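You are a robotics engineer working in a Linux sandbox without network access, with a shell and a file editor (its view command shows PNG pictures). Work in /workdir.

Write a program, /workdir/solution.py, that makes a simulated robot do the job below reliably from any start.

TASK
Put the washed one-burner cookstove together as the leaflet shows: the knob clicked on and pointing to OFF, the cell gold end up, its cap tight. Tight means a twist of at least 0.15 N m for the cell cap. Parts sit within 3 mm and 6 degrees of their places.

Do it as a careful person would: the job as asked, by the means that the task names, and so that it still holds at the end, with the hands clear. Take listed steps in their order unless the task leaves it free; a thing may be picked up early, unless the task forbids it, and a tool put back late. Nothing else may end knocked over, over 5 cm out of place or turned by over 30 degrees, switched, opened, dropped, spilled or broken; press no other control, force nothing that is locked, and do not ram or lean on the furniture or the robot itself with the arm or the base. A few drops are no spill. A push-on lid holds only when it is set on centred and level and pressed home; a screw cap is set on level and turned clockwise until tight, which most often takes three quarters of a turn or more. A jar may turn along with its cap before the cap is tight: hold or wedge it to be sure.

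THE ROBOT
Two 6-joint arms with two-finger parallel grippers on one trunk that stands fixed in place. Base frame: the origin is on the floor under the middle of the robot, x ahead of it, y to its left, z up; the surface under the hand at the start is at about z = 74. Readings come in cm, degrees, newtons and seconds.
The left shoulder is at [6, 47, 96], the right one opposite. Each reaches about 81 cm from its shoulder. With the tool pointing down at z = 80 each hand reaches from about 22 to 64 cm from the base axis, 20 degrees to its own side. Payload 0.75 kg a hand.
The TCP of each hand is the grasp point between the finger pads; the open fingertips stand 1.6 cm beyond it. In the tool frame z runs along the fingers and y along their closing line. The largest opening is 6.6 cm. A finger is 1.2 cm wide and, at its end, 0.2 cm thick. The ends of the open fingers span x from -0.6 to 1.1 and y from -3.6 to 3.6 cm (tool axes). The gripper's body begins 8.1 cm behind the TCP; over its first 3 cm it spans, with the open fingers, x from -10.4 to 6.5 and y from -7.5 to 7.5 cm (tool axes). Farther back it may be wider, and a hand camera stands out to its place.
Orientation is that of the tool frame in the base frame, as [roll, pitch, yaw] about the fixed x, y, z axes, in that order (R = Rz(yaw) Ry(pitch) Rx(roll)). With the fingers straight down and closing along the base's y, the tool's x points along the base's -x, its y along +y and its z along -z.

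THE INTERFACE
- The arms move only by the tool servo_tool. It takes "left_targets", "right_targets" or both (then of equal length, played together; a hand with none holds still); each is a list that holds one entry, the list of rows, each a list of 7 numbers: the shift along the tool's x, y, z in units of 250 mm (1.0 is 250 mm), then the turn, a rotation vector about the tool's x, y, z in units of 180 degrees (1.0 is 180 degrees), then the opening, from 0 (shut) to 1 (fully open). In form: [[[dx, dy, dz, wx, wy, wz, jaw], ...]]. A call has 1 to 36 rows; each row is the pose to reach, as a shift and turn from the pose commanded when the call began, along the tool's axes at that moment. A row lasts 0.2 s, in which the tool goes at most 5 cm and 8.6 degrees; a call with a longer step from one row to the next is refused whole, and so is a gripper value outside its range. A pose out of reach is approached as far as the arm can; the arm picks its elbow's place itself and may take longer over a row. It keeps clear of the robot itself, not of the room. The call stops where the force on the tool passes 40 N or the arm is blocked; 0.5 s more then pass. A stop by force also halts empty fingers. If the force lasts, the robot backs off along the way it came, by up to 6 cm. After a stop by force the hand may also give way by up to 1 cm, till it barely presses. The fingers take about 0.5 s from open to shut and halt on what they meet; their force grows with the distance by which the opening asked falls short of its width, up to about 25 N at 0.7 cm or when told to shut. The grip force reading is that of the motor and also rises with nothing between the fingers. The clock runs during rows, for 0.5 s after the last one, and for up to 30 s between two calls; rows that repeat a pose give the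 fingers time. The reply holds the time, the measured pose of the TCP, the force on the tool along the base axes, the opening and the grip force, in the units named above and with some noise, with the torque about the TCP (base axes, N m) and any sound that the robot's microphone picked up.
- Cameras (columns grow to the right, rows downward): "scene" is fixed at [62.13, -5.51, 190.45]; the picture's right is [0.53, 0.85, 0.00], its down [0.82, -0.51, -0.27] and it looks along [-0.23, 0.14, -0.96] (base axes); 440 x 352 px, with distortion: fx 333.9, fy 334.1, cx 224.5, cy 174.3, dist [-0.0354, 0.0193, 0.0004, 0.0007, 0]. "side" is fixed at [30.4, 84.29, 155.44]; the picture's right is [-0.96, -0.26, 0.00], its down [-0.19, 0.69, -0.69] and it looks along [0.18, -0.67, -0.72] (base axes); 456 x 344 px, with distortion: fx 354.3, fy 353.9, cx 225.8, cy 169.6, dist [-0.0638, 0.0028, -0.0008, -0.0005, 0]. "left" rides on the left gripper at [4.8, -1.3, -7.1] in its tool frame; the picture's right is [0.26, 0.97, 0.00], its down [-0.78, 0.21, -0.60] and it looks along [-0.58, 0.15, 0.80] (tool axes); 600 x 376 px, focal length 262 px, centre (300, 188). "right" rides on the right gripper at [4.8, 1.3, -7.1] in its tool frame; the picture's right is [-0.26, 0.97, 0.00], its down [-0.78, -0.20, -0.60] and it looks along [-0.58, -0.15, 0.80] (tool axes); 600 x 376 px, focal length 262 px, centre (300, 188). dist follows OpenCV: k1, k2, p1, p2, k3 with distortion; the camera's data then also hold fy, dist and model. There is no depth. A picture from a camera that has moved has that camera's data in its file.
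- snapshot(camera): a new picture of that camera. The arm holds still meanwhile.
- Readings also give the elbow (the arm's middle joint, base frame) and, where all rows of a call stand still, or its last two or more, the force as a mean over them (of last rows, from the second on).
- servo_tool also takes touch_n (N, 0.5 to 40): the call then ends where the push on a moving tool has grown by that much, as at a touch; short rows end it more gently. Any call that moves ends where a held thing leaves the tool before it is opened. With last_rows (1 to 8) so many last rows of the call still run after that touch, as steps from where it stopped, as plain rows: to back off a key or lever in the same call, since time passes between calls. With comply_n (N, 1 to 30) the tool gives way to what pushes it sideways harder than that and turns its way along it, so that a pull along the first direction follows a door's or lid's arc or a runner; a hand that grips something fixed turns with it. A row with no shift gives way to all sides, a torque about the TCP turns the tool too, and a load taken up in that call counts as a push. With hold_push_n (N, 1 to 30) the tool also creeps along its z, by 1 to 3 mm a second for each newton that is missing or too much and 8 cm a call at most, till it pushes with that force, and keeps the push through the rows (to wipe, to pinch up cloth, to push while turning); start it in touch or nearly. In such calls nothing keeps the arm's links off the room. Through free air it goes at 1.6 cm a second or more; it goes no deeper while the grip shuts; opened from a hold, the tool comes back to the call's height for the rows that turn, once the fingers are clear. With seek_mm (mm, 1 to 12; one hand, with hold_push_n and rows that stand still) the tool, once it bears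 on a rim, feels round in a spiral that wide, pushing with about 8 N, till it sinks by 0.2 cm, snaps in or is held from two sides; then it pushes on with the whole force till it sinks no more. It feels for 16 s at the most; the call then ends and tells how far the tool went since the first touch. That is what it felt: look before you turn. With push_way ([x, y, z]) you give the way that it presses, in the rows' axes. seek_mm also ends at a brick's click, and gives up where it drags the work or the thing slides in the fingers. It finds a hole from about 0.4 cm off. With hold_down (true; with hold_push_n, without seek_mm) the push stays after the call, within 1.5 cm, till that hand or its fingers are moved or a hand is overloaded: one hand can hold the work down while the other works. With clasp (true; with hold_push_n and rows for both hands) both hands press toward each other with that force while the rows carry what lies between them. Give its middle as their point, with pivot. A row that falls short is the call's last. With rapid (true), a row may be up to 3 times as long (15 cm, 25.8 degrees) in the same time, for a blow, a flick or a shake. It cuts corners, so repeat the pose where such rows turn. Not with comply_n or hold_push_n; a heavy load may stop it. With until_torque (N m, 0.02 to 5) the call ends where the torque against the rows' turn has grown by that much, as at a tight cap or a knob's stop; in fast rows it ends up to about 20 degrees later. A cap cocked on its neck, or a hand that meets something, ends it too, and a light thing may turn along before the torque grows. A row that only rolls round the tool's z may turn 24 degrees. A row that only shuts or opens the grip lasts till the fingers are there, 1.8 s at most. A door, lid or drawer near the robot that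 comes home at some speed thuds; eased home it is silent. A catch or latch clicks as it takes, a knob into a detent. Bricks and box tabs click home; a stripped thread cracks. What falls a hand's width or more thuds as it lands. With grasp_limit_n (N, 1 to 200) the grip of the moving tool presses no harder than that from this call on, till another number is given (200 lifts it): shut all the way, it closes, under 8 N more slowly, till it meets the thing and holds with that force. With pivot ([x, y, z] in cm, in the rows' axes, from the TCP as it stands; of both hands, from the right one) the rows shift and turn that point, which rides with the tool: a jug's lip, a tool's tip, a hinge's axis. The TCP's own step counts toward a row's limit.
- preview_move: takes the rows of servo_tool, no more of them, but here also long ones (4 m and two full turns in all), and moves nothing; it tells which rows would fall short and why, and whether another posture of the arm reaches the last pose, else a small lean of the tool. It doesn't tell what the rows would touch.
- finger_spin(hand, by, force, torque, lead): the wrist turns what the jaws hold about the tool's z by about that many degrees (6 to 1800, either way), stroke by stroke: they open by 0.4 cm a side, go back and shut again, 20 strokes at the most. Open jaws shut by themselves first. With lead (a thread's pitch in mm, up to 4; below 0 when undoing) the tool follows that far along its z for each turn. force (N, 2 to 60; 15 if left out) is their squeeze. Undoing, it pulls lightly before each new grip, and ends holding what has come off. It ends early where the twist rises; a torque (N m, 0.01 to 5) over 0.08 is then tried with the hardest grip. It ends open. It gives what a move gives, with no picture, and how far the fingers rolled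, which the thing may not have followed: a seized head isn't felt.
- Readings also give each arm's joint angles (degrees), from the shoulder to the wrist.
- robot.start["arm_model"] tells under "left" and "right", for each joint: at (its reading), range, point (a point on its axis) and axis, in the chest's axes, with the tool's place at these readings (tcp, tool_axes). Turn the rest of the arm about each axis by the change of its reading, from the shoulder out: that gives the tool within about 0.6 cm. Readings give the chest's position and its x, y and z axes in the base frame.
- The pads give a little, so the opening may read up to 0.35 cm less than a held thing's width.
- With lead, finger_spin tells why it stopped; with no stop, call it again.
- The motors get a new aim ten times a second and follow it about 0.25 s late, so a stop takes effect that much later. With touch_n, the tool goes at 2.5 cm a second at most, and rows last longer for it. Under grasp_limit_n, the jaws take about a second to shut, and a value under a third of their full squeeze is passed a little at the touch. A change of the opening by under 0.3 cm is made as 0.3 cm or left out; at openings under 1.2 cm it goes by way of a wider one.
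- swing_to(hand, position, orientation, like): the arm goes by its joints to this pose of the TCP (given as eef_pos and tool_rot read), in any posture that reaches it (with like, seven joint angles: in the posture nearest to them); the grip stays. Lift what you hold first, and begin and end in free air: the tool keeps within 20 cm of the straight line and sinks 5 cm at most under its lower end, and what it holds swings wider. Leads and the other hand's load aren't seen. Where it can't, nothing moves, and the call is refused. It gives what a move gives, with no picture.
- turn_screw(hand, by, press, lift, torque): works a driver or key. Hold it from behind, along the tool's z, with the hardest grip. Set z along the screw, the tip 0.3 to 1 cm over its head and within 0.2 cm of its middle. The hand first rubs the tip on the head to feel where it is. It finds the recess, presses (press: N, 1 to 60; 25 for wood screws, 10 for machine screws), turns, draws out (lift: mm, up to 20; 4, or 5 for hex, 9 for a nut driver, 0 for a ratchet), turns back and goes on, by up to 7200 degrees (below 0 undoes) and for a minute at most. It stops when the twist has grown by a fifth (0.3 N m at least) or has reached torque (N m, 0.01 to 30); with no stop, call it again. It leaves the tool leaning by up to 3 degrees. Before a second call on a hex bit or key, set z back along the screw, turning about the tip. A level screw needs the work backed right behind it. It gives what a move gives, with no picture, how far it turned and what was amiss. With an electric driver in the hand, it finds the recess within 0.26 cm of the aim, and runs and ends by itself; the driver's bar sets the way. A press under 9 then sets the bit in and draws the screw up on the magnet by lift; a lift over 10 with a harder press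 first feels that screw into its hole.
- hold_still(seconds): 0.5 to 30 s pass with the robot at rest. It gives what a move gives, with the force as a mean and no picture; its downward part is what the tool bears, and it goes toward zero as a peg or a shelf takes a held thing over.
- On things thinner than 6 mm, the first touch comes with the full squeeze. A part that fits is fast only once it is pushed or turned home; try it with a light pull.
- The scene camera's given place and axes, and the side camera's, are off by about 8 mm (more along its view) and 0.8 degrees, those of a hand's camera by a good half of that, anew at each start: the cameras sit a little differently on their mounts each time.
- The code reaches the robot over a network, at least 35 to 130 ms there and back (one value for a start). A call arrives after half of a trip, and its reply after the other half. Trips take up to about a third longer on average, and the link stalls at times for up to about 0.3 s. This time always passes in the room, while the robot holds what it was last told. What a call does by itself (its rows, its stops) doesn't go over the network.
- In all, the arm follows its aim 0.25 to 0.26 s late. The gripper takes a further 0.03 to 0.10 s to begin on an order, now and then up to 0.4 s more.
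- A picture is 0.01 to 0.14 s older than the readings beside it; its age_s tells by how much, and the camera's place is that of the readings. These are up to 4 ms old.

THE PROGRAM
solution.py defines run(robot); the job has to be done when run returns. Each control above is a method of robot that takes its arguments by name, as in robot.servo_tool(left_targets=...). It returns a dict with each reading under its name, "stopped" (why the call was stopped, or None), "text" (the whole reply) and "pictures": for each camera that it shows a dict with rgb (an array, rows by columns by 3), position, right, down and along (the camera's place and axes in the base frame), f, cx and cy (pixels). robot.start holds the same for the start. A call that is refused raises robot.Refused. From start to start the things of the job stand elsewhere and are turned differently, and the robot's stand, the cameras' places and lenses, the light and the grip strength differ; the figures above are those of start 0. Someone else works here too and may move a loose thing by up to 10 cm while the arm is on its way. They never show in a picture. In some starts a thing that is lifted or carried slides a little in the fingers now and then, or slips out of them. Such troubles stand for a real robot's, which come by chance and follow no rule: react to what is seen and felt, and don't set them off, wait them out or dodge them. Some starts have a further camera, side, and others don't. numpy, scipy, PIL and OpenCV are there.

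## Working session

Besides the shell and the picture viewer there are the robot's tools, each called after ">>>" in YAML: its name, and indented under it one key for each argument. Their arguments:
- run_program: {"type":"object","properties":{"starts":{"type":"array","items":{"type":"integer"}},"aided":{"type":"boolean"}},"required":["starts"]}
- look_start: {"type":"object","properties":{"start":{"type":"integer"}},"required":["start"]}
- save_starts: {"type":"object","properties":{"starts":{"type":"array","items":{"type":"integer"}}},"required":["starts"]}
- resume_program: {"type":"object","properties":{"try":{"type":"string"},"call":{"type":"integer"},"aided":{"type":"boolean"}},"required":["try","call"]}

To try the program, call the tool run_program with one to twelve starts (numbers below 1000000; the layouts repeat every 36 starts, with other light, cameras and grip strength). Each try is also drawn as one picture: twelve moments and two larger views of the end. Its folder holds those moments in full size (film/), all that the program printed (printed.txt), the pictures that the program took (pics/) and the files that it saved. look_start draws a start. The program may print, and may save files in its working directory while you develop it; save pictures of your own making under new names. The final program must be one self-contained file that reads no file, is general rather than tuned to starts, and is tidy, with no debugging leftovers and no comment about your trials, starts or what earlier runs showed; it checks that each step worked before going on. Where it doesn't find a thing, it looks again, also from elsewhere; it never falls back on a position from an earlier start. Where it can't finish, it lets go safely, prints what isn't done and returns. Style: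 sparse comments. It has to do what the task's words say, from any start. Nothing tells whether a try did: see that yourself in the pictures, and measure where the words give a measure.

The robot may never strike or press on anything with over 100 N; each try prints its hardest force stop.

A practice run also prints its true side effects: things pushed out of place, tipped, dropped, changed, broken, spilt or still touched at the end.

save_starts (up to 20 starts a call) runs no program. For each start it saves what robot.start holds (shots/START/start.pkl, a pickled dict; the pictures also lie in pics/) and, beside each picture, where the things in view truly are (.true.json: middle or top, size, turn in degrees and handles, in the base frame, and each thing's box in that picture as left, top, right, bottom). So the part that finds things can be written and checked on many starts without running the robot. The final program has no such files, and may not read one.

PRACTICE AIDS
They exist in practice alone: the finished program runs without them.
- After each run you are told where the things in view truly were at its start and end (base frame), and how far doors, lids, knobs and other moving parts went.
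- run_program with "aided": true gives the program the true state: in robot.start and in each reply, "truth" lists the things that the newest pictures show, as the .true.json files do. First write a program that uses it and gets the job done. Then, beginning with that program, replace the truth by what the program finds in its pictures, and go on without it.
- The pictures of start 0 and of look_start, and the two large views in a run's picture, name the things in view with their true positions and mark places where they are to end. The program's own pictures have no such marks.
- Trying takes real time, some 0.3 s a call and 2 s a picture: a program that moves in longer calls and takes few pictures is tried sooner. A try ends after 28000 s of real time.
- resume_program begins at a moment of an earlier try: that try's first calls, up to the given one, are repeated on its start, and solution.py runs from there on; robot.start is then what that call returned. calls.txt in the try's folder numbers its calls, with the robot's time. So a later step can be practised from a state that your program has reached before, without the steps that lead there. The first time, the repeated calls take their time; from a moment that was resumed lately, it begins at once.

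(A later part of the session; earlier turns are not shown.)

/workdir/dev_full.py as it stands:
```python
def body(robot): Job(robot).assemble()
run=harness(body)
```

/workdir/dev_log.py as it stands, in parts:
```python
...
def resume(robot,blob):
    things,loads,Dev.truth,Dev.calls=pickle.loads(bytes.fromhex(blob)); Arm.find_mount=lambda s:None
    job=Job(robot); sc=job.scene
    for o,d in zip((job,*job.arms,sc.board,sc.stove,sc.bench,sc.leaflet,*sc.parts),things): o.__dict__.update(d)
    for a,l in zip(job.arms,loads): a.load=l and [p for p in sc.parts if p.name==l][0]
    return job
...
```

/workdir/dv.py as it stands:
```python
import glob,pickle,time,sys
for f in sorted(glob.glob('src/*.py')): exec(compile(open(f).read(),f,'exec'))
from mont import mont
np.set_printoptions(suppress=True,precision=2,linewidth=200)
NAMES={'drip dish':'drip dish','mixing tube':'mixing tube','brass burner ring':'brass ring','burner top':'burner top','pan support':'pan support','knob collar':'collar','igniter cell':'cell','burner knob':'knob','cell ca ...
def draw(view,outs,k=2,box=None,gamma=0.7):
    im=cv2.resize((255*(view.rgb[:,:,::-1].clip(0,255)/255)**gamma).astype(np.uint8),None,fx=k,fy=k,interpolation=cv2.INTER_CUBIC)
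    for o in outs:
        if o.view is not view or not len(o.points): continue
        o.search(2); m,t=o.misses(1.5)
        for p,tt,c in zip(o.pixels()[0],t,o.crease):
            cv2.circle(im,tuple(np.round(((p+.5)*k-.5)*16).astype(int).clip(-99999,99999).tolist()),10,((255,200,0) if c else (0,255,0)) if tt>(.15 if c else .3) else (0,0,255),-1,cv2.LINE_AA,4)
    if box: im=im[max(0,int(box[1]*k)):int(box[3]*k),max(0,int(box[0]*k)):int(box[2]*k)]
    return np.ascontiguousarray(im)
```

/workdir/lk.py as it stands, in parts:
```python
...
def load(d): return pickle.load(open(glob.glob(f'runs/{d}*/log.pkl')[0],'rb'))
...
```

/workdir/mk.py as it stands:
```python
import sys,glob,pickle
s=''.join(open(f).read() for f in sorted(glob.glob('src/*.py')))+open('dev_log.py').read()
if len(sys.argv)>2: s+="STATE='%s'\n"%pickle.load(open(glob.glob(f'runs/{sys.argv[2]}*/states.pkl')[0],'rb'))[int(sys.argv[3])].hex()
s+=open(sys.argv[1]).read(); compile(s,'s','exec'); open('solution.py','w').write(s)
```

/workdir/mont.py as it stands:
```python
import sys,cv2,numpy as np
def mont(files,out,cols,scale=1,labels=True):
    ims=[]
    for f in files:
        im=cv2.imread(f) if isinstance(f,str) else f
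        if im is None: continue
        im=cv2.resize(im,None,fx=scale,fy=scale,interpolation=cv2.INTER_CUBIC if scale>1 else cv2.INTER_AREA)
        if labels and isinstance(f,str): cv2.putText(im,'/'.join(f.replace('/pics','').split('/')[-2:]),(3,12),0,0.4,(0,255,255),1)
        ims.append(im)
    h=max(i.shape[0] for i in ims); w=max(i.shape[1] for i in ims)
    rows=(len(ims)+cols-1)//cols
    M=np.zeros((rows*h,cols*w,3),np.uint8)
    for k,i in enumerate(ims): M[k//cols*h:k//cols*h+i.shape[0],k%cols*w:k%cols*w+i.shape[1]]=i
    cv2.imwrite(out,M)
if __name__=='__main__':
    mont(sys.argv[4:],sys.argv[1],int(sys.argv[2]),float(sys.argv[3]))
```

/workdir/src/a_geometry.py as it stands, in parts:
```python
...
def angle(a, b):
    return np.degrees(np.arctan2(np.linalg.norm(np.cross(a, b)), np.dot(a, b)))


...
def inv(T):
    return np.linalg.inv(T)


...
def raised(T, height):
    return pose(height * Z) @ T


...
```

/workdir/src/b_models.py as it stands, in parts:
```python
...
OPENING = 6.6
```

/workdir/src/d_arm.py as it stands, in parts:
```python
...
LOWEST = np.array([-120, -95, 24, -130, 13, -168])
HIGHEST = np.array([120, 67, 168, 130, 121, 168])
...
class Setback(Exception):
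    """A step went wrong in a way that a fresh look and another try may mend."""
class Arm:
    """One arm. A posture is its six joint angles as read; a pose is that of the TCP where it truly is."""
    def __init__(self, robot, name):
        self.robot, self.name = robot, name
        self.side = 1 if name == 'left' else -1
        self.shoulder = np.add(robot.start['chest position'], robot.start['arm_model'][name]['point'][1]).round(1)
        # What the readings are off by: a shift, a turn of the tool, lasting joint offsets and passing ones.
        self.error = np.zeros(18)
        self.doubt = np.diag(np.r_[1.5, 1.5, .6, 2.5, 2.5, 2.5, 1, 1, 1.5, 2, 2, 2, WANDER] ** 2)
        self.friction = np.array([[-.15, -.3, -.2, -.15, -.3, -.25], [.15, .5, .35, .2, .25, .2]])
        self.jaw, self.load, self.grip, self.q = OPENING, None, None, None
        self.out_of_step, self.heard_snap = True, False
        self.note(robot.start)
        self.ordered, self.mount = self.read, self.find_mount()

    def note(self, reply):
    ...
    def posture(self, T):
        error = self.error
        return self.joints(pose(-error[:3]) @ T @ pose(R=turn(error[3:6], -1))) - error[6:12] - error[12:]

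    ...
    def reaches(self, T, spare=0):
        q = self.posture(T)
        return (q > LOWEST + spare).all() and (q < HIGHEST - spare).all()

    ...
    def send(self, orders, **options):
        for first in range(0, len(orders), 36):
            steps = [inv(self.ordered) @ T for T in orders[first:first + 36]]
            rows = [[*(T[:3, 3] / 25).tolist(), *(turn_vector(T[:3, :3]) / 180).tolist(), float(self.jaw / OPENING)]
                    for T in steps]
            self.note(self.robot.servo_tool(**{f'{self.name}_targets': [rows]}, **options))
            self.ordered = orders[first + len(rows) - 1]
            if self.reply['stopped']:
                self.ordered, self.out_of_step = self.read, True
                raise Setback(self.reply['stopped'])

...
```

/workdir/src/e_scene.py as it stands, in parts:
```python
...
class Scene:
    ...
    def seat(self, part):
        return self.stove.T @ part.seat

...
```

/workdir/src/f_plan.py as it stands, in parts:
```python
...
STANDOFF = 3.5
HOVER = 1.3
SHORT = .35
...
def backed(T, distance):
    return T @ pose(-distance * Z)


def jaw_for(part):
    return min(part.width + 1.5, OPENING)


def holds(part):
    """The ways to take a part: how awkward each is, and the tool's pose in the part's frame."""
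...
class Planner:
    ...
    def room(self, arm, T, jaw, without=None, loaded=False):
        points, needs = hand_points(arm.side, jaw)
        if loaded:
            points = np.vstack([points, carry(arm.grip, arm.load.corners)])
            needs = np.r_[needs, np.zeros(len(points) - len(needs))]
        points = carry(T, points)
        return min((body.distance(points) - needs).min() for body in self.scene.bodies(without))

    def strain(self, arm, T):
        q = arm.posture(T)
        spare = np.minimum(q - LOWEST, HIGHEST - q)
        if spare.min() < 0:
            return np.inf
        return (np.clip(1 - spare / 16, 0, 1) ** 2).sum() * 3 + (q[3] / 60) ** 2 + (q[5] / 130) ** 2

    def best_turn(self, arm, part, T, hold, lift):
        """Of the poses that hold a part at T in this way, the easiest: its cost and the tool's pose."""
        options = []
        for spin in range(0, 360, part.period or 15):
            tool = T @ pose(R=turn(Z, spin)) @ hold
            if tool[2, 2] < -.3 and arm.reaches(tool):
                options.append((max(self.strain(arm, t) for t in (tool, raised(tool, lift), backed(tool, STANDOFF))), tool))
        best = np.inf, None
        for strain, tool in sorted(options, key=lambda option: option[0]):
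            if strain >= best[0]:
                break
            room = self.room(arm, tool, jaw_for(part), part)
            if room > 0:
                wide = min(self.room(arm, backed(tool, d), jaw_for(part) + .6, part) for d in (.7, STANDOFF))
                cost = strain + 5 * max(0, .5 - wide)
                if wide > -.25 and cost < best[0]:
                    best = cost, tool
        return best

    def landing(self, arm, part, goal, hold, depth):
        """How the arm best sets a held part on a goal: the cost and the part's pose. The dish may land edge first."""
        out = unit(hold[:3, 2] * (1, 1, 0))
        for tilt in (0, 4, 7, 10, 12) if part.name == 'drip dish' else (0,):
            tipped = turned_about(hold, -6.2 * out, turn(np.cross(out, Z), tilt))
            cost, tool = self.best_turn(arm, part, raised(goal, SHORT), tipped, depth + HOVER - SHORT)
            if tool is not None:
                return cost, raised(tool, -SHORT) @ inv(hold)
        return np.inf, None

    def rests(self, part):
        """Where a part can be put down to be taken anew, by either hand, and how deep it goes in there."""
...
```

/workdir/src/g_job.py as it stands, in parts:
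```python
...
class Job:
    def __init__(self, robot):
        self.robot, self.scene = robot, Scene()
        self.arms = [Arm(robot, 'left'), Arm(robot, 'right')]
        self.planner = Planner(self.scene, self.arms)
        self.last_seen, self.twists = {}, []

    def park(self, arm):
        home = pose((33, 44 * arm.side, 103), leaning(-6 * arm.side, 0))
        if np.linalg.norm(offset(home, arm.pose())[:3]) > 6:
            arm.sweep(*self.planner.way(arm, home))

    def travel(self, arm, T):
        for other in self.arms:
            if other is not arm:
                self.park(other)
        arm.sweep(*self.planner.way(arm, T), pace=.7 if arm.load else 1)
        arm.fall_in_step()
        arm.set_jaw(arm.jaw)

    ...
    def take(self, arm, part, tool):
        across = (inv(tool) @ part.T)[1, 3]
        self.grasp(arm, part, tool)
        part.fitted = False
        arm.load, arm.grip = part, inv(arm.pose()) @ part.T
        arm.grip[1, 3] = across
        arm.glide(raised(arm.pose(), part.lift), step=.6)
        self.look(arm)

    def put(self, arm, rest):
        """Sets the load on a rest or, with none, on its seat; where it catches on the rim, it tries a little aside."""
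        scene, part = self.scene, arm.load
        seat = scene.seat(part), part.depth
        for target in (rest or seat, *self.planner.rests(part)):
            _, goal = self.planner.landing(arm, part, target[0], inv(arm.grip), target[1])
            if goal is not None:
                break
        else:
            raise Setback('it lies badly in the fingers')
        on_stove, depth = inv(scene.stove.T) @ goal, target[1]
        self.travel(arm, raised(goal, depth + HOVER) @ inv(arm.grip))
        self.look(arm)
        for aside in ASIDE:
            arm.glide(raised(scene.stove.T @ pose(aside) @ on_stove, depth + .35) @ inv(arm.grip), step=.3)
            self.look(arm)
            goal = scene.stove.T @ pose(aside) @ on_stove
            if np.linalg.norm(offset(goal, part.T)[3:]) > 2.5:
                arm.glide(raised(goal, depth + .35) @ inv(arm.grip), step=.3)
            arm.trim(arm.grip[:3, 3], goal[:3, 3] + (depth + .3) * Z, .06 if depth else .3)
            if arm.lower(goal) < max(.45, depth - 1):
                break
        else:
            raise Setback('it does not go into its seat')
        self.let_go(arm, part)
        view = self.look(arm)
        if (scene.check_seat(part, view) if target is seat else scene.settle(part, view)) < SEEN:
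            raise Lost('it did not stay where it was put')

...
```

```bash
cd /workdir && cat > s1.py <<'E'
import pickle,sys,glob,numpy as np
np.set_printoptions(suppress=True,precision=2,linewidth=220,floatmode='fixed',sign=' ')
S=pickle.load(open(glob.glob(f'runs/{sys.argv[1]}/sends.pkl')[0],'rb'))
for s in S:
    if int(sys.argv[2])<=s['call']<=int(sys.argv[3]):
        o=s['orders']
        print(s['call'],s['by'][-2][:6].ljust(6),len(o)-1,'do',o[-1]-o[0],'dq',s['q']-s['q0'],'lag',o[-1]-s['q'])
E
python3 s1.py 021_start0 200 222; python3 s1.py 021_start0 79 96; cut -c1-230 runs/021_start20/log.txt | sed -n 44,64p
```

```text
200 follow 21 do [  29.59   53.82  -23.78   35.36  -23.84 -109.73] dq [  28.98   53.15  -23.50   35.03  -23.18 -109.77] lag [ 0.44 -0.99  0.03 -0.01 -0.24 -0.20]
201 set_ja 3 do [ 0.00  0.00  0.00  0.00  0.00  0.00] dq [ 0.01  0.05 -0.05  0.00 -0.01  0.01] lag [ 0.42 -1.05  0.09 -0.01 -0.24 -0.21]
203 follow 6 do [ 1.12  1.32  2.15  1.21 -2.67 -0.91] dq [ 1.22  1.47  0.77  1.23 -2.32 -0.78] lag [ 0.33 -1.20  1.46 -0.03 -0.59 -0.34]
204 follow 4 do [-0.02 -2.48  0.57  0.38 -0.38 -0.35] dq [ 0.02 -0.19  0.51  0.20 -0.39 -0.35] lag [ 0.28 -3.48  1.52  0.15 -0.57 -0.34]
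205 follow 3 do [-0.51 -0.07  0.38  0.10 -0.20 -0.24] dq [-0.26 -0.11  0.32  0.09 -0.18 -0.30] lag [ 0.04 -3.44  1.58  0.15 -0.60 -0.28]
206 follow 3 do [ 0.40 -0.07  0.38  0.10 -0.18 -0.01] dq [ 0.08 -0.01  0.01  0.15 -0.05  0.07] lag [ 0.36 -3.50  1.95  0.10 -0.73 -0.36]
207 follow 3 do [-0.05  0.00  0.04  0.14 -0.02 -0.07] dq [ 0.08 -0.02  0.10  0.03 -0.05 -0.07] lag [ 0.22 -3.48  1.90  0.21 -0.70 -0.36]
208 follow 3 do [-0.43  0.03 -0.07 -0.04  0.08 -0.06] dq [-0.10 -0.16  0.76  0.28 -0.52 -0.39] lag [-0.10 -3.29  1.07 -0.11 -0.10 -0.03]
209 follow 3 do [ 0.40 -0.04  0.10  0.04  0.48  0.54] dq [-0.02 -0.05 -0.01 -0.02  0.75  0.62] lag [ 0.32 -3.27  1.18 -0.05 -0.38 -0.11]
210 follow 6 do [ 1.33  4.40 -2.56  0.22 -1.83 -0.45] dq [ 1.23  2.56 -2.26  0.27 -1.24 -0.20] lag [ 0.42 -1.43  0.87 -0.10 -0.96 -0.36]
211 follow 4 do [-0.02 -2.24  2.24  0.74 -0.57 -0.74] dq [ 0.12 -0.02  1.37  0.59 -0.79 -0.77] lag [ 0.27 -3.65  1.74  0.05 -0.74 -0.33]
212 follow 3 do [-0.63  0.19 -0.12 -0.14  0.97  0.48] dq [-0.46  0.02  0.15  0.06  0.60  0.08] lag [ 0.10 -3.48  1.47 -0.15 -0.38  0.08]
213 follow 3 do [ 0.36  0.31 -2.36 -0.01  0.64  0.59] dq [ 0.02  0.05 -1.48  0.01  0.67  0.61] lag [ 0.44 -3.22  0.59 -0.17 -0.41  0.07]
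214 follow 4 do [-0.01 -0.25  2.52  0.76 -1.14 -1.18] dq [ 0.15 -0.10  1.69  0.64 -0.88 -0.92] lag [ 0.29 -3.36  1.42 -0.05 -0.68 -0.19]
215 follow 3 do [-0.55  0.25 -2.07 -0.18  0.98  0.60] dq [-0.15 -0.00 -1.52 -0.14  0.68  0.78] lag [-0.11 -3.11  0.87 -0.10 -0.38 -0.37]
216 follow 4 do [-0.08 -0.33  2.44  0.68 -1.26 -0.97] dq [-0.11 -0.01  1.75  0.38 -1.08 -1.08] lag [-0.08 -3.43  1.56  0.21 -0.55 -0.26]
217 set_ja 3 do [ 0.00  0.00  0.00  0.00  0.00  0.00] dq [-0.16 -0.09  0.21  0.21 -0.12 -0.06] lag [ 0.07 -3.34  1.35 -0.00 -0.43 -0.20]
218 follow 5 do [ 0.00 -1.71  0.18 -0.84  1.79  1.74] dq [-0.03 -1.64 -0.05 -0.89  1.77  1.73] lag [ 0.10 -3.41  1.58  0.05 -0.42 -0.18]
220 follow 6 do [-0.00 -1.79 -1.24 -0.86  1.81  1.69] dq [-0.10 -1.83 -0.19 -0.48  1.89  1.36] lag [ 0.20 -3.37  0.53 -0.33 -0.49  0.15]
221 follow 6 do [-0.00 -1.86 -0.86 -0.60  1.92  1.48] dq [-0.01 -1.47 -1.49 -0.93  2.19  2.00] lag [ 0.21 -3.76  1.16 -0.00 -0.77 -0.37]
222 follow 6 do [-0.00 -1.57 -1.48 -0.83  2.14  1.85] dq [-0.00 -1.73 -1.13 -0.72  1.65  1.50] lag [ 0.21 -3.60  0.80 -0.11 -0.28 -0.02]
79 set_ja 3 do [ 0.00  0.00  0.00  0.00  0.00  0.00] dq [-0.02  0.22 -0.39  0.00  0.17 -0.02] lag [-0.13 -1.34  0.51 -0.02 -0.66  0.15]
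81 follow 5 do [ 0.39 -2.44  2.18  0.32 -1.87 -0.32] dq [ 0.09 -0.22  1.82  0.01 -1.50  0.01] lag [ 0.17 -3.55  0.87  0.29 -1.04 -0.18]
83 trim   3 do [ 0.00 -0.00  0.00  0.08 -0.13  0.00] dq [ 0.05 -0.77  2.07  0.16 -1.72 -0.04] lag [ 0.13 -2.78 -1.21  0.20  0.55 -0.14]
84 trim   3 do [ 0.00  0.00  0.00 -0.32 -0.04  0.00] dq [-0.00 -0.00  0.00  0.01 -0.00 -0.10] lag [ 0.13 -2.78 -1.21 -0.12  0.52 -0.04]
85 trim   3 do [ 0.00  0.00  0.00 -0.17 -0.04 -0.00] dq [ 0.00  0.00  0.00  0.00  0.00  0.00] lag [ 0.13 -2.78 -1.21 -0.30  0.48 -0.04]
86 trim   3 do [ 0.00  0.00  0.00 -0.18 -0.04 -0.00] dq [ 0.06  0.14 -0.72 -0.32  0.41  0.07] lag [ 0.07 -2.92 -0.49 -0.15  0.03 -0.11]
87 trim   3 do [ 0.00  0.00  0.00 -0.02  0.36  0.00] dq [ 0.03  0.00  0.40 -0.06  0.11  0.03] lag [ 0.04 -2.92 -0.89 -0.12  0.28 -0.14]
88 trim   3 do [ 0.00  0.00  0.00 -0.04 -0.98  0.00] dq [-0.01 -0.16 -0.32 -0.18 -0.41 -0.00] lag [ 0.05 -2.77 -0.57  0.03 -0.29 -0.14]
89 follow 5 do [-0.31  2.59  1.63  0.60 -0.67 -0.08] dq [-0.09  0.40  1.85  0.40 -1.29 -0.08] lag [-0.17 -0.58 -0.79  0.22  0.32 -0.13]
90 follow 5 do [-0.03 -2.77  2.45  0.02 -2.44  0.00] dq [-0.10 -0.17  1.85  0.30 -1.71 -0.00] lag [-0.10 -3.18 -0.19 -0.05 -0.41 -0.13]
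91 follow 5 do [ 0.32  2.80  1.25 -0.19 -1.49  0.00] dq [ 0.05  0.13  1.49 -0.13 -2.01 -0.12] lag [ 0.17 -0.51 -0.43 -0.11  0.12 -0.01]
92 follow 5 do [ 0.02  0.21  1.18 -0.00 -1.36  0.33] dq [ 0.01  0.32  1.20 -0.00 -1.42  0.12] lag [ 0.19 -0.61 -0.45 -0.11  0.18  0.20]
93 follow 5 do [ 0.01  0.19  0.88 -0.00 -1.09 -0.00] dq [ 0.03  0.13 -0.20 -0.01 -0.02  0.04] lag [ 0.17 -0.55  0.64 -0.10 -0.88  0.16]
94 relax  3 do [-0.17 -1.30 -1.25  0.22  1.01 -0.12] dq [-0.05 -0.09 -0.43  0.11  0.61 -0.07] lag [ 0.05 -1.76 -0.18  0.01 -0.48  0.11]
95 set_ja 3 do [ 0.00  0.00  0.00  0.00  0.00  0.00] dq [-0.01 -0.01  0.25 -0.04 -0.64 -0.00] lag [ 0.06 -1.75 -0.44  0.04  0.16  0.11]
96 follow 8 do [ 0.02 -2.89 -4.27 -0.00  5.40  0.01] dq [ 0.02 -1.78 -3.52  0.07  4.99  0.06] lag [ 0.06 -2.86 -1.19 -0.02  0.56  0.05]
  36   74.4   set_jaw 2.4 lag [0.15 0.36 0.73] F [-3. -2.  2.] w 2.34
  36   74.4   travel right to [ 58.73 -17.13  80.24] tilt 33 miss [-0.17 -0.19 -0.51 -0.45  0.6  -0.12] lag [0.15 0.36 0.73] F [-3. -2.  2.] w 2.34
  37   74.4   look #10 right q [ 35.  46.  76. -36.  37. -24.] cam 0.55 [ 0.03  0.02  0.04  0.08 -0.06 -0.06]
  37   74.4   settle 0.77 drip dish seat [  7.66 -32.87  -6.8 ] tilt [-0.  0.] | true [68.0, -20.0, 76.0] T0 y44.0 err [-0.27  0.16  0.26]
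  38   76.3   glide miss [-0.03  0.15 -0.19  0.02  0.18  0.12] lag [0.57 0.12 0.99] F [-10.  -6.   3.] w 1.75
  38   76.3   > trim [-0.04  0.16 -0.2 ]
  39   77.5   trim miss [ 0.02 -0.08 -0.18] lag [0.46 0.04 0.96] F [-8. -5.  2.] w 1.75
  40   79.3   glide miss [-0.08 -0.03 -0.08  0.21  0.37 -0.55] lag [0.64 0.24 0.98] F [-9. -6.  3.] w 1.75
  40   79.3   > trim [-0.09 -0.03 -0.09]
  40   79.3   trim miss [-0.09 -0.03 -0.09] lag [0.64 0.24 0.98] F [-9. -6.  3.] w 1.75
  41   80.7   set_jaw 0.0 lag [0.5  0.27 0.89] F [-10.  -7.   4.] w 0.32
  42   82.7 glide miss [-0.25 -0.14 -0.64 -0.64  0.89  0.06] lag [0.82 0.27 3.49] F [ 6.  4. -6.] w 0.32 load [  7.42 -33.03  -5.11]
  43   82.7 place_load 0.59 grip moved [-0.35 -0.1  -0.28  1.39  1.02 -2.13]
  43   82.7 look #11 right q [ 34.  50.  70. -33.  39. -28.] cam 0.51 [ 0.01  0.01  0.01  0.07 -0.02 -0.04] drip dish seat [  7.42 -32.66  -4.81] tilt [-2.8 -0.3] | true [67.5, -19.8, 78.0] T3 y46.0 err [-0.02  0.2   0.25]
  43   82.7 > recover drip dish False
  44   85.0   glide miss [ 0.11 -0.03  0.11  0.03 -0.4   0.07] lag [0.82 0.36 3.47] F [ 4.  4. -5.] w 0.32 load [  7.54 -32.68  -2.25]
  44   85.0 > recover drip dish False
  45   87.1   glide miss [-0.12 -0.09 -0.41 -0.37  0.55 -0.05] lag [0.86 0.37 3.92] F [-2. -1. -6.] w 0.32 load [  7.4  -32.79  -0.33]
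  45   87.1 > recover drip dish False
  46   89.1   glide miss [-0.03 -0.11 -0.19 -0.02  0.01  0.06] lag [0.71 0.35 3.84] F [-2. -1. -6.] w 0.32 load [  7.38 -32.89   1.88]
  46   89.1 > recover drip dish False
```

```bash
cd /workdir && cat > s2.py <<'E'
import pickle,sys,glob,numpy as np
np.set_printoptions(suppress=True,precision=1,linewidth=220,floatmode='fixed',sign=' ')
S=pickle.load(open(glob.glob(f'runs/{sys.argv[1]}/sends.pkl')[0],'rb'))
for s in S:
    if s['arm']==sys.argv[2]:
        o=s['orders']; f=lambda v,p=1:' '.join(f'{x:5.{p}f}' for x in v)
        print(str(s['call']).rjust(3),s['by'][-2][:4],str(len(o)-1).rjust(2),'q',f(s['q'],0),'| dq',f(np.clip(s['q']-s['q0'],-9,9)),'| lag',f(o[-1]-s['q']))
E
python3 s2.py 021_start0 right
```

```text
  1 foll 14 q     2   -15   112     3    84    -5 | dq  -9.0  -9.0   9.0   2.6  -9.0  -9.0 | lag   0.5  -0.8   0.2  -1.0  -0.2   0.5
 19 foll 17 q    63    36    57     2    87    23 | dq   9.0   9.0  -9.0  -1.0   2.6   9.0 | lag   0.3   1.0  -1.3  -0.0   0.4   0.4
 21 set_  3 q    64    36    57     2    87    23 | dq  -0.0   0.0  -0.0   0.0   0.1  -0.0 | lag  -0.1  -0.3  -0.1  -0.0  -0.1  -0.1
 23 foll  9 q    54    17    88    10    81    52 | dq  -9.0  -9.0   9.0   8.3  -6.2   9.0 | lag  -0.1  -2.2  -0.1   0.3  -0.1   0.5
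 24 set_  3 q    54    17    88    10    81    52 | dq   0.0  -0.1   0.1  -0.1  -0.1   0.2 | lag  -0.1  -2.1  -0.2   0.4  -0.1   0.3
 26 foll 13 q    37    32    65    -4    93   -33 | dq  -9.0   9.0  -9.0  -9.0   9.0  -9.0 | lag  -0.3  -0.1  -1.4  -0.1   0.5  -0.6
 27 set_  3 q    37    31    65    -4    93   -33 | dq   0.0  -0.0   0.1  -0.1  -0.1  -0.1 | lag  -0.3  -0.0  -1.5   0.0   0.6  -0.5
 29 foll 12 q    21    14    92     4    83    10 | dq  -9.0  -9.0   9.0   8.1  -9.0   9.0 | lag  -0.2  -1.9  -0.1   0.1   0.1   0.3
 30 set_  3 q    21    14    92     4    84    10 | dq  -0.0   0.0  -0.0  -0.0   0.2   0.2 | lag  -0.2  -1.9  -0.1   0.2  -0.1   0.1
 32 foll 13 q    31   -14   126    -6    75   -46 | dq   9.0  -9.0   9.0  -9.0  -8.9  -9.0 | lag   0.3  -1.5   0.4  -0.1  -0.2  -0.2
 33 set_  3 q    31   -14   126    -6    75   -46 | dq   0.1  -0.1   0.1  -0.1  -0.1  -0.0 | lag   0.3  -1.4   0.3  -0.1  -0.1  -0.2
 35 foll 15 q     8    49    69    38    66   -17 | dq  -9.0   9.0  -9.0   9.0  -8.2   9.0 | lag  -0.0  -0.1  -1.3   0.5  -0.1   0.4
 36 set_  3 q     7    49    69    39    66   -17 | dq  -0.1   0.1  -0.0   0.3   0.0   0.1 | lag   0.1  -0.2  -1.3   0.2  -0.1   0.3
 38 foll  6 q     9    51    69    39    65   -16 | dq   1.2   1.3  -0.1   0.3  -1.8   0.7 | lag   0.1   0.0  -1.0   0.3   0.3   0.3
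 39 trim  3 q     9    51    69    39    65   -16 | dq   0.0   0.3  -0.1  -0.0   0.4   0.4 | lag   0.1  -0.3  -0.9   0.3   0.3  -0.1
 40 foll  6 q    10    53    68    39    63   -17 | dq   0.9   2.0  -0.6   0.6  -1.6  -0.8 | lag   0.3  -0.3  -0.7   0.4  -0.2   0.0
 41 trim  3 q    10    53    68    40    64   -17 | dq   0.1   0.3  -0.4   0.4   0.3   0.1 | lag   0.2  -0.6  -0.3   0.6   0.1  -0.1
 42 set_  3 q    10    53    68    40    64   -17 | dq   0.1  -0.0  -0.0   0.2   0.0   0.1 | lag   0.1  -0.6  -0.3   0.4   0.1  -0.2
 43 foll  7 q    10    51    68    39    66   -15 | dq  -0.0  -2.4   0.8  -1.1   2.0   1.7 | lag   0.1  -3.0  -0.5   0.2   0.2   0.2
 45 foll 18 q    43    49    56    22    50    52 | dq   9.0  -2.1  -9.0  -9.0  -9.0   9.0 | lag  -0.1  -0.7   0.2   0.4  -0.4  -0.5
 46 set_  3 q    43    49    56    22    50    52 | dq   0.0   0.0  -0.0  -0.0   0.0   0.0 | lag  -0.1  -0.7   0.3   0.4  -0.4  -0.5
 48 foll  4 q    43    49    56    23    50    51 | dq  -0.3   0.3  -0.1   0.4   0.0  -0.8 | lag  -0.2  -2.2   0.9   0.2  -1.2  -0.4
 50 trim  3 q    43    49    57    22    50    51 | dq  -0.0  -0.0   0.9  -0.6  -0.1  -0.1 | lag  -0.1  -2.2  -0.0   0.1   0.4  -0.2
 51 foll  4 q    43    50    55    21    51    52 | dq   0.2   0.8  -1.9  -0.8   1.5   0.9 | lag   0.1  -0.6  -0.9   0.3   0.1   0.1
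 52 foll  4 q    43    50    54    21    53    52 | dq  -0.0   0.4  -1.1   0.0   1.2   0.2 | lag  -0.2  -0.7  -0.9  -0.2   0.1   0.4
 53 foll  4 q    43    50    53    21    53    52 | dq  -0.1   0.1  -1.0  -0.2   0.9   0.2 | lag  -0.2  -0.5  -1.0   0.1   0.3   0.2
 54 trim  3 q    43    50    53    21    54    53 | dq  -0.1   0.3  -0.4  -0.2   0.1   0.2 | lag  -0.1  -0.8  -0.7   0.0  -0.3   0.0
 55 trim  3 q    43    51    53    21    54    53 | dq  -0.0   0.0  -0.1   0.1   0.1  -0.0 | lag  -0.1  -0.8  -0.6   0.3   0.2   0.0
 56 foll  6 q    43    50    57    23    49    51 | dq   0.1  -0.6   4.0   1.6  -4.7  -2.0 | lag   0.2  -3.6   0.8   0.4  -0.9  -0.2
 57 foll  6 q    43    50    58    24    47    50 | dq  -0.1   0.2   0.9   0.9  -1.5  -0.8 | lag  -0.1  -0.6   0.6   0.1  -0.8  -0.1
 58 foll  4 q    43    50    58    24    47    50 | dq   0.0  -0.3   0.7   0.2  -0.9  -0.2 | lag   0.2  -0.1   0.2  -0.2  -0.4   0.1
 59 rela  3 q    43    50    58    24    46    50 | dq   0.0  -0.0   0.1  -0.1  -0.1   0.0 | lag   0.0  -1.8  -0.4   0.3  -0.0  -0.0
 60 set_  3 q    43    50    58    23    46    50 | dq   0.1  -0.0   0.0  -0.2   0.0   0.3 | lag  -0.1  -1.8  -0.4   0.5  -0.0  -0.3
 61 foll  8 q    42    44    64    24    48    49 | dq  -1.0  -6.0   5.3   0.3   1.3  -0.8 | lag  -0.2  -3.0   0.3   0.3  -0.2  -0.3
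 63 foll 17 q     3   -15   112     2    83    -3 | dq  -9.0  -9.0   9.0  -9.0   9.0  -9.0 | lag  -0.2  -1.7   0.3  -0.3   0.4  -0.2
200 foll 21 q    31    38    89    37    60  -113 | dq   9.0   9.0  -9.0   9.0  -9.0  -9.0 | lag   0.4  -1.0   0.0  -0.0  -0.2  -0.2
201 set_  3 q    32    38    89    37    60  -113 | dq   0.0   0.1  -0.1   0.0  -0.0   0.0 | lag   0.4  -1.0   0.1  -0.0  -0.2  -0.2
203 foll  6 q    33    39    89    39    58  -114 | dq   1.2   1.5   0.8   1.2  -2.3  -0.8 | lag   0.3  -1.2   1.5  -0.0  -0.6  -0.3
204 foll  4 q    33    39    90    39    57  -114 | dq   0.0  -0.2   0.5   0.2  -0.4  -0.3 | lag   0.3  -3.5   1.5   0.1  -0.6  -0.3
205 foll  3 q    32    39    90    39    57  -114 | dq  -0.3  -0.1   0.3   0.1  -0.2  -0.3 | lag   0.0  -3.4   1.6   0.2  -0.6  -0.3
206 foll  3 q    33    39    90    39    57  -114 | dq   0.1  -0.0   0.0   0.2  -0.0   0.1 | lag   0.4  -3.5   2.0   0.1  -0.7  -0.4
207 foll  3 q    33    39    90    39    57  -114 | dq   0.1  -0.0   0.1   0.0  -0.0  -0.1 | lag   0.2  -3.5   1.9   0.2  -0.7  -0.4
208 foll  3 q    33    39    91    39    57  -115 | dq  -0.1  -0.2   0.8   0.3  -0.5  -0.4 | lag  -0.1  -3.3   1.1  -0.1  -0.1  -0.0
209 foll  3 q    33    39    91    39    57  -114 | dq  -0.0  -0.1  -0.0  -0.0   0.8   0.6 | lag   0.3  -3.3   1.2  -0.0  -0.4  -0.1
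210 foll  6 q    34    41    89    40    56  -114 | dq   1.2   2.6  -2.3   0.3  -1.2  -0.2 | lag   0.4  -1.4   0.9  -0.1  -1.0  -0.4
211 foll  4 q    34    41    90    40    55  -115 | dq   0.1  -0.0   1.4   0.6  -0.8  -0.8 | lag   0.3  -3.7   1.7   0.1  -0.7  -0.3
212 foll  3 q    33    41    90    40    56  -115 | dq  -0.5   0.0   0.2   0.1   0.6   0.1 | lag   0.1  -3.5   1.5  -0.2  -0.4   0.1
213 foll  3 q    33    41    89    40    57  -114 | dq   0.0   0.0  -1.5   0.0   0.7   0.6 | lag   0.4  -3.2   0.6  -0.2  -0.4   0.1
214 foll  4 q    34    41    91    41    56  -115 | dq   0.1  -0.1   1.7   0.6  -0.9  -0.9 | lag   0.3  -3.4   1.4  -0.1  -0.7  -0.2
215 foll  3 q    33    41    89    41    56  -115 | dq  -0.2  -0.0  -1.5  -0.1   0.7   0.8 | lag  -0.1  -3.1   0.9  -0.1  -0.4  -0.4
216 foll  4 q    33    41    91    41    55  -116 | dq  -0.1  -0.0   1.7   0.4  -1.1  -1.1 | lag  -0.1  -3.4   1.6   0.2  -0.6  -0.3
217 set_  3 q    33    41    91    41    55  -116 | dq  -0.2  -0.1   0.2   0.2  -0.1  -0.1 | lag   0.1  -3.3   1.3  -0.0  -0.4  -0.2
218 foll  5 q    33    40    91    40    57  -114 | dq  -0.0  -1.6  -0.0  -0.9   1.8   1.7 | lag   0.1  -3.4   1.6   0.0  -0.4  -0.2
220 foll  6 q    33    38    91    40    59  -113 | dq  -0.1  -1.8  -0.2  -0.5   1.9   1.4 | lag   0.2  -3.4   0.5  -0.3  -0.5   0.1
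221 foll  6 q    33    36    89    39    61  -111 | dq  -0.0  -1.5  -1.5  -0.9   2.2   2.0 | lag   0.2  -3.8   1.2  -0.0  -0.8  -0.4
222 foll  6 q    33    35    88    38    63  -109 | dq  -0.0  -1.7  -1.1  -0.7   1.6   1.5 | lag   0.2  -3.6   0.8  -0.1  -0.3  -0.0
223 foll  6 q    33    33    87    38    64  -108 | dq   0.0  -1.8  -0.9  -0.8   1.8   1.6 | lag   0.2  -3.5   0.6  -0.0  -0.2  -0.1
224 foll  6 q    33    31    86    37    66  -106 | dq  -0.0  -1.5  -1.0  -0.4   2.1   1.3 | lag   0.2  -3.7   0.5  -0.4  -0.3   0.2
225 foll  6 q    33    30    85    36    69  -105 | dq  -0.0  -1.4  -1.2  -0.6   2.0   1.6 | lag   0.3  -3.7   0.5  -0.2  -0.2   0.0
226 foll  6 q    33    29    84    36    71  -103 | dq  -0.0  -1.3  -1.6  -0.4   2.2   1.8 | lag   0.3  -3.7   0.7  -0.4  -0.2  -0.1
227 foll  6 q    33    27    82    36    73  -101 | dq   0.0  -1.2  -1.8  -0.6   2.5   1.8 | lag   0.3  -3.7   0.8  -0.2  -0.5  -0.1
228 foll  6 q    33    26    80    35    75   -99 | dq   0.0  -1.3  -1.5  -0.4   2.2   1.8 | lag   0.2  -3.5   0.5  -0.2  -0.2  -0.2
229 foll  6 q    33    25    78    35    78   -98 | dq  -0.1  -0.9  -2.1  -0.4   2.4   1.6 | lag   0.3  -3.6   0.6  -0.2  -0.2  -0.0
230 foll 21 q     3   -15   113     2    83    -4 | dq  -9.0  -9.0   9.0  -9.0   5.0   9.0 | lag  -0.4  -2.6   0.9  -0.5   0.4   0.0
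```

```bash
cd /workdir && python3 - <<'E'
def sub(f,a,b):
    s=open(f).read(); assert s.count(a)==1,(f,a,s.count(a)); open(f,'w').write(s.replace(a,b))
f='src/d_arm.py'
sub(f,"""                self.ordered, self.out_of_step = self.read, True
                raise Setback(self.reply['stopped'])""","""                self.other.note(self.reply)
                for arm in (self, self.other):
                    arm.ordered, arm.out_of_step = arm.read, True
                raise Setback(self.reply['stopped'])""")
sub(f,"self.jaw, self.load, self.grip, self.q = OPENING, None, None, None","self.jaw, self.load, self.grip, self.q, self.other = OPENING, None, None, None, None")
f='src/g_job.py'
sub(f,"""        self.arms = [Arm(robot, 'left'), Arm(robot, 'right')]
""","""        self.arms = left, right = Arm(robot, 'left'), Arm(robot, 'right')
        left.other, right.other = right, left
""")
sub(f,"""        for other in self.arms:
            if other is not arm:
                self.park(other)
""","""        self.park(arm.other)
""")
sub(f,"""        for target in (rest or seat, *self.planner.rests(part)):
            _, goal = self.planner.landing(arm, part, target[0], inv(arm.grip), target[1])
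""","""        for target, slack in itertools.product((rest or seat, *self.planner.rests(part), (self.origin, 0)), (0, .5)):
            _, goal = self.planner.landing(arm, part, target[0], inv(arm.grip), target[1], slack)
""")
sub(f,"""        part.fitted = False
        arm.load, arm.grip""","""        part.fitted, self.origin = False, part.T
        arm.load, arm.grip""")
sub(f,"self.last_seen, self.twists = {}, []","self.last_seen, self.twists, self.origin = {}, [], None")
f='src/f_plan.py'
sub(f,"""    def strain(self, arm, T):
        q = arm.posture(T)
        spare = np.minimum(q - LOWEST, HIGHEST - q)
        if spare.min() < 0:""","""    def strain(self, arm, T, slack=0):
        q = arm.posture(T)
        spare = np.minimum(q - LOWEST, HIGHEST - q)
        if spare.min() < -10 * slack:""")
sub(f,"""    def best_turn(self, arm, part, T, hold, lift):""","""    def best_turn(self, arm, part, T, hold, lift, slack=0):""")
sub(f,"""            if tool[2, 2] < -.3 and arm.reaches(tool):
                options.append((max(self.strain(arm, t) for t in (tool, raised(tool, lift), backed(tool, STANDOFF))), tool))""",
"""            if tool[2, 2] < -.3 and arm.reaches(tool, -10 * slack):
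                poses = tool, raised(tool, lift), backed(tool, STANDOFF)
                options.append((max(self.strain(arm, T, slack) for T in poses), tool))""")
sub(f,"if room > 0:","if room > -slack:")
sub(f,"if wide > -.25 and cost < best[0]:","if wide > -.25 - slack and cost < best[0]:")
sub(f,"def landing(self, arm, part, goal, hold, depth):","def landing(self, arm, part, goal, hold, depth, slack=0):")
sub(f,"tipped, depth + HOVER - SHORT)","tipped, depth + HOVER - SHORT, slack)")
E
cat > h8.py <<'E'
from dv import *
exec(open('dev_log.py').read())
def revive(run,call):
    d=glob.glob(f'runs/{run}*')[0]; start,looks=pickle.load(open(d+'/log.pkl','rb')); st=pickle.load(open(d+'/states.pkl','rb'))
    class R: pass
    R.start=start; return resume(R,st[call].hex()),looks
if __name__=='__main__':
    job,_=revive(sys.argv[1],int(sys.argv[2])); arm=[a for a in job.arms if a.load][0]; p=arm.load
    print(inv(arm.grip)); print([h for c,h in holds(p)][:2])
    for sl in (0,.25,.5,1):
        c,g=job.planner.landing(arm,p,job.scene.seat(p),inv(arm.grip),p.depth,sl)
        print(sl,c, g is not None and (angle(g[:3,2],Z),arm.posture(raised(g,p.depth+HOVER)@inv(arm.grip)),job.planner.room(arm,g@inv(arm.grip),jaw_for(p),p)))
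E
python3 h8.py 021_start20 43; python3 h8.py 021_start0 219
```

```text
[[-0.29 -0.81  0.51 -7.01]
 [-0.96  0.27 -0.12  1.88]
 [-0.04 -0.52 -0.85  1.89]
 [ 0.    0.    0.    1.  ]]
[array([[-0.  ,  0.84,  0.54, -7.38],
       [ 1.  ,  0.  ,  0.  , -0.32],
       [-0.  ,  0.54, -0.84,  2.03],
       [ 0.  ,  0.  ,  0.  ,  1.  ]]), array([[-0.  , -0.84,  0.54, -7.38],
       [-1.  ,  0.  ,  0.  ,  0.32],
       [-0.  , -0.54, -0.84,  2.03],
       [ 0.  ,  0.  ,  0.  ,  1.  ]])]
0 inf False
0.25 9.218121235701542 (np.float64(10.000017527000475), array([ 48.15,  66.62,  25.5 ,  -0.19,  45.48, -85.14]), np.float64(-0.2674833565514026))
0.5 9.218121235701542 (np.float64(10.000017527000475), array([ 48.15,  66.62,  25.5 ,  -0.19,  45.48, -85.14]), np.float64(-0.2674833565514026))
1 9.218121235701542 (np.float64(10.000017527000475), array([ 48.15,  66.62,  25.5 ,  -0.19,  45.48, -85.14]), np.float64(-0.2674833565514026))
[[ 0.41 -0.88 -0.25  0.24]
 [-0.75 -0.48  0.46 -0.46]
 [-0.52  0.   -0.85  1.39]
 [ 0.    0.    0.    1.  ]]
[array([[-1.  ,  0.  ,  0.  ,  0.32],
       [ 0.  ,  1.  ,  0.  ,  0.  ],
       [ 0.  ,  0.  , -1.  ,  1.78],
       [ 0.  ,  0.  ,  0.  ,  1.  ]]), array([[-0.99,  0.  ,  0.1 ,  0.19],
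       [ 0.  ,  1.  ,  0.  ,  0.  ],
       [-0.1 ,  0.  , -0.99,  1.86],
       [ 0.  ,  0.  ,  0.  ,  1.  ]])]
0 inf False
0.25 0.7859087976975423 (np.float64(6.955692638078282e-05), array([ 66.79,  57.5 ,  40.48, -12.96,  53.89,  28.64]), np.float64(-0.42865492580278236))
0.5 0.7859087976975423 (np.float64(6.955692638078282e-05), array([ 66.79,  57.5 ,  40.48, -12.96,  53.89,  28.64]), np.float64(-0.42865492580278236))
1 0.7859087976975423 (np.float64(6.955692638078282e-05), array([ 66.79,  57.5 ,  40.48, -12.96,  53.89,  28.64]), np.float64(-0.42865492580278236))
```

```bash
cd /workdir && python3 mk.py dev_full.py
```

```text
(no output)
```

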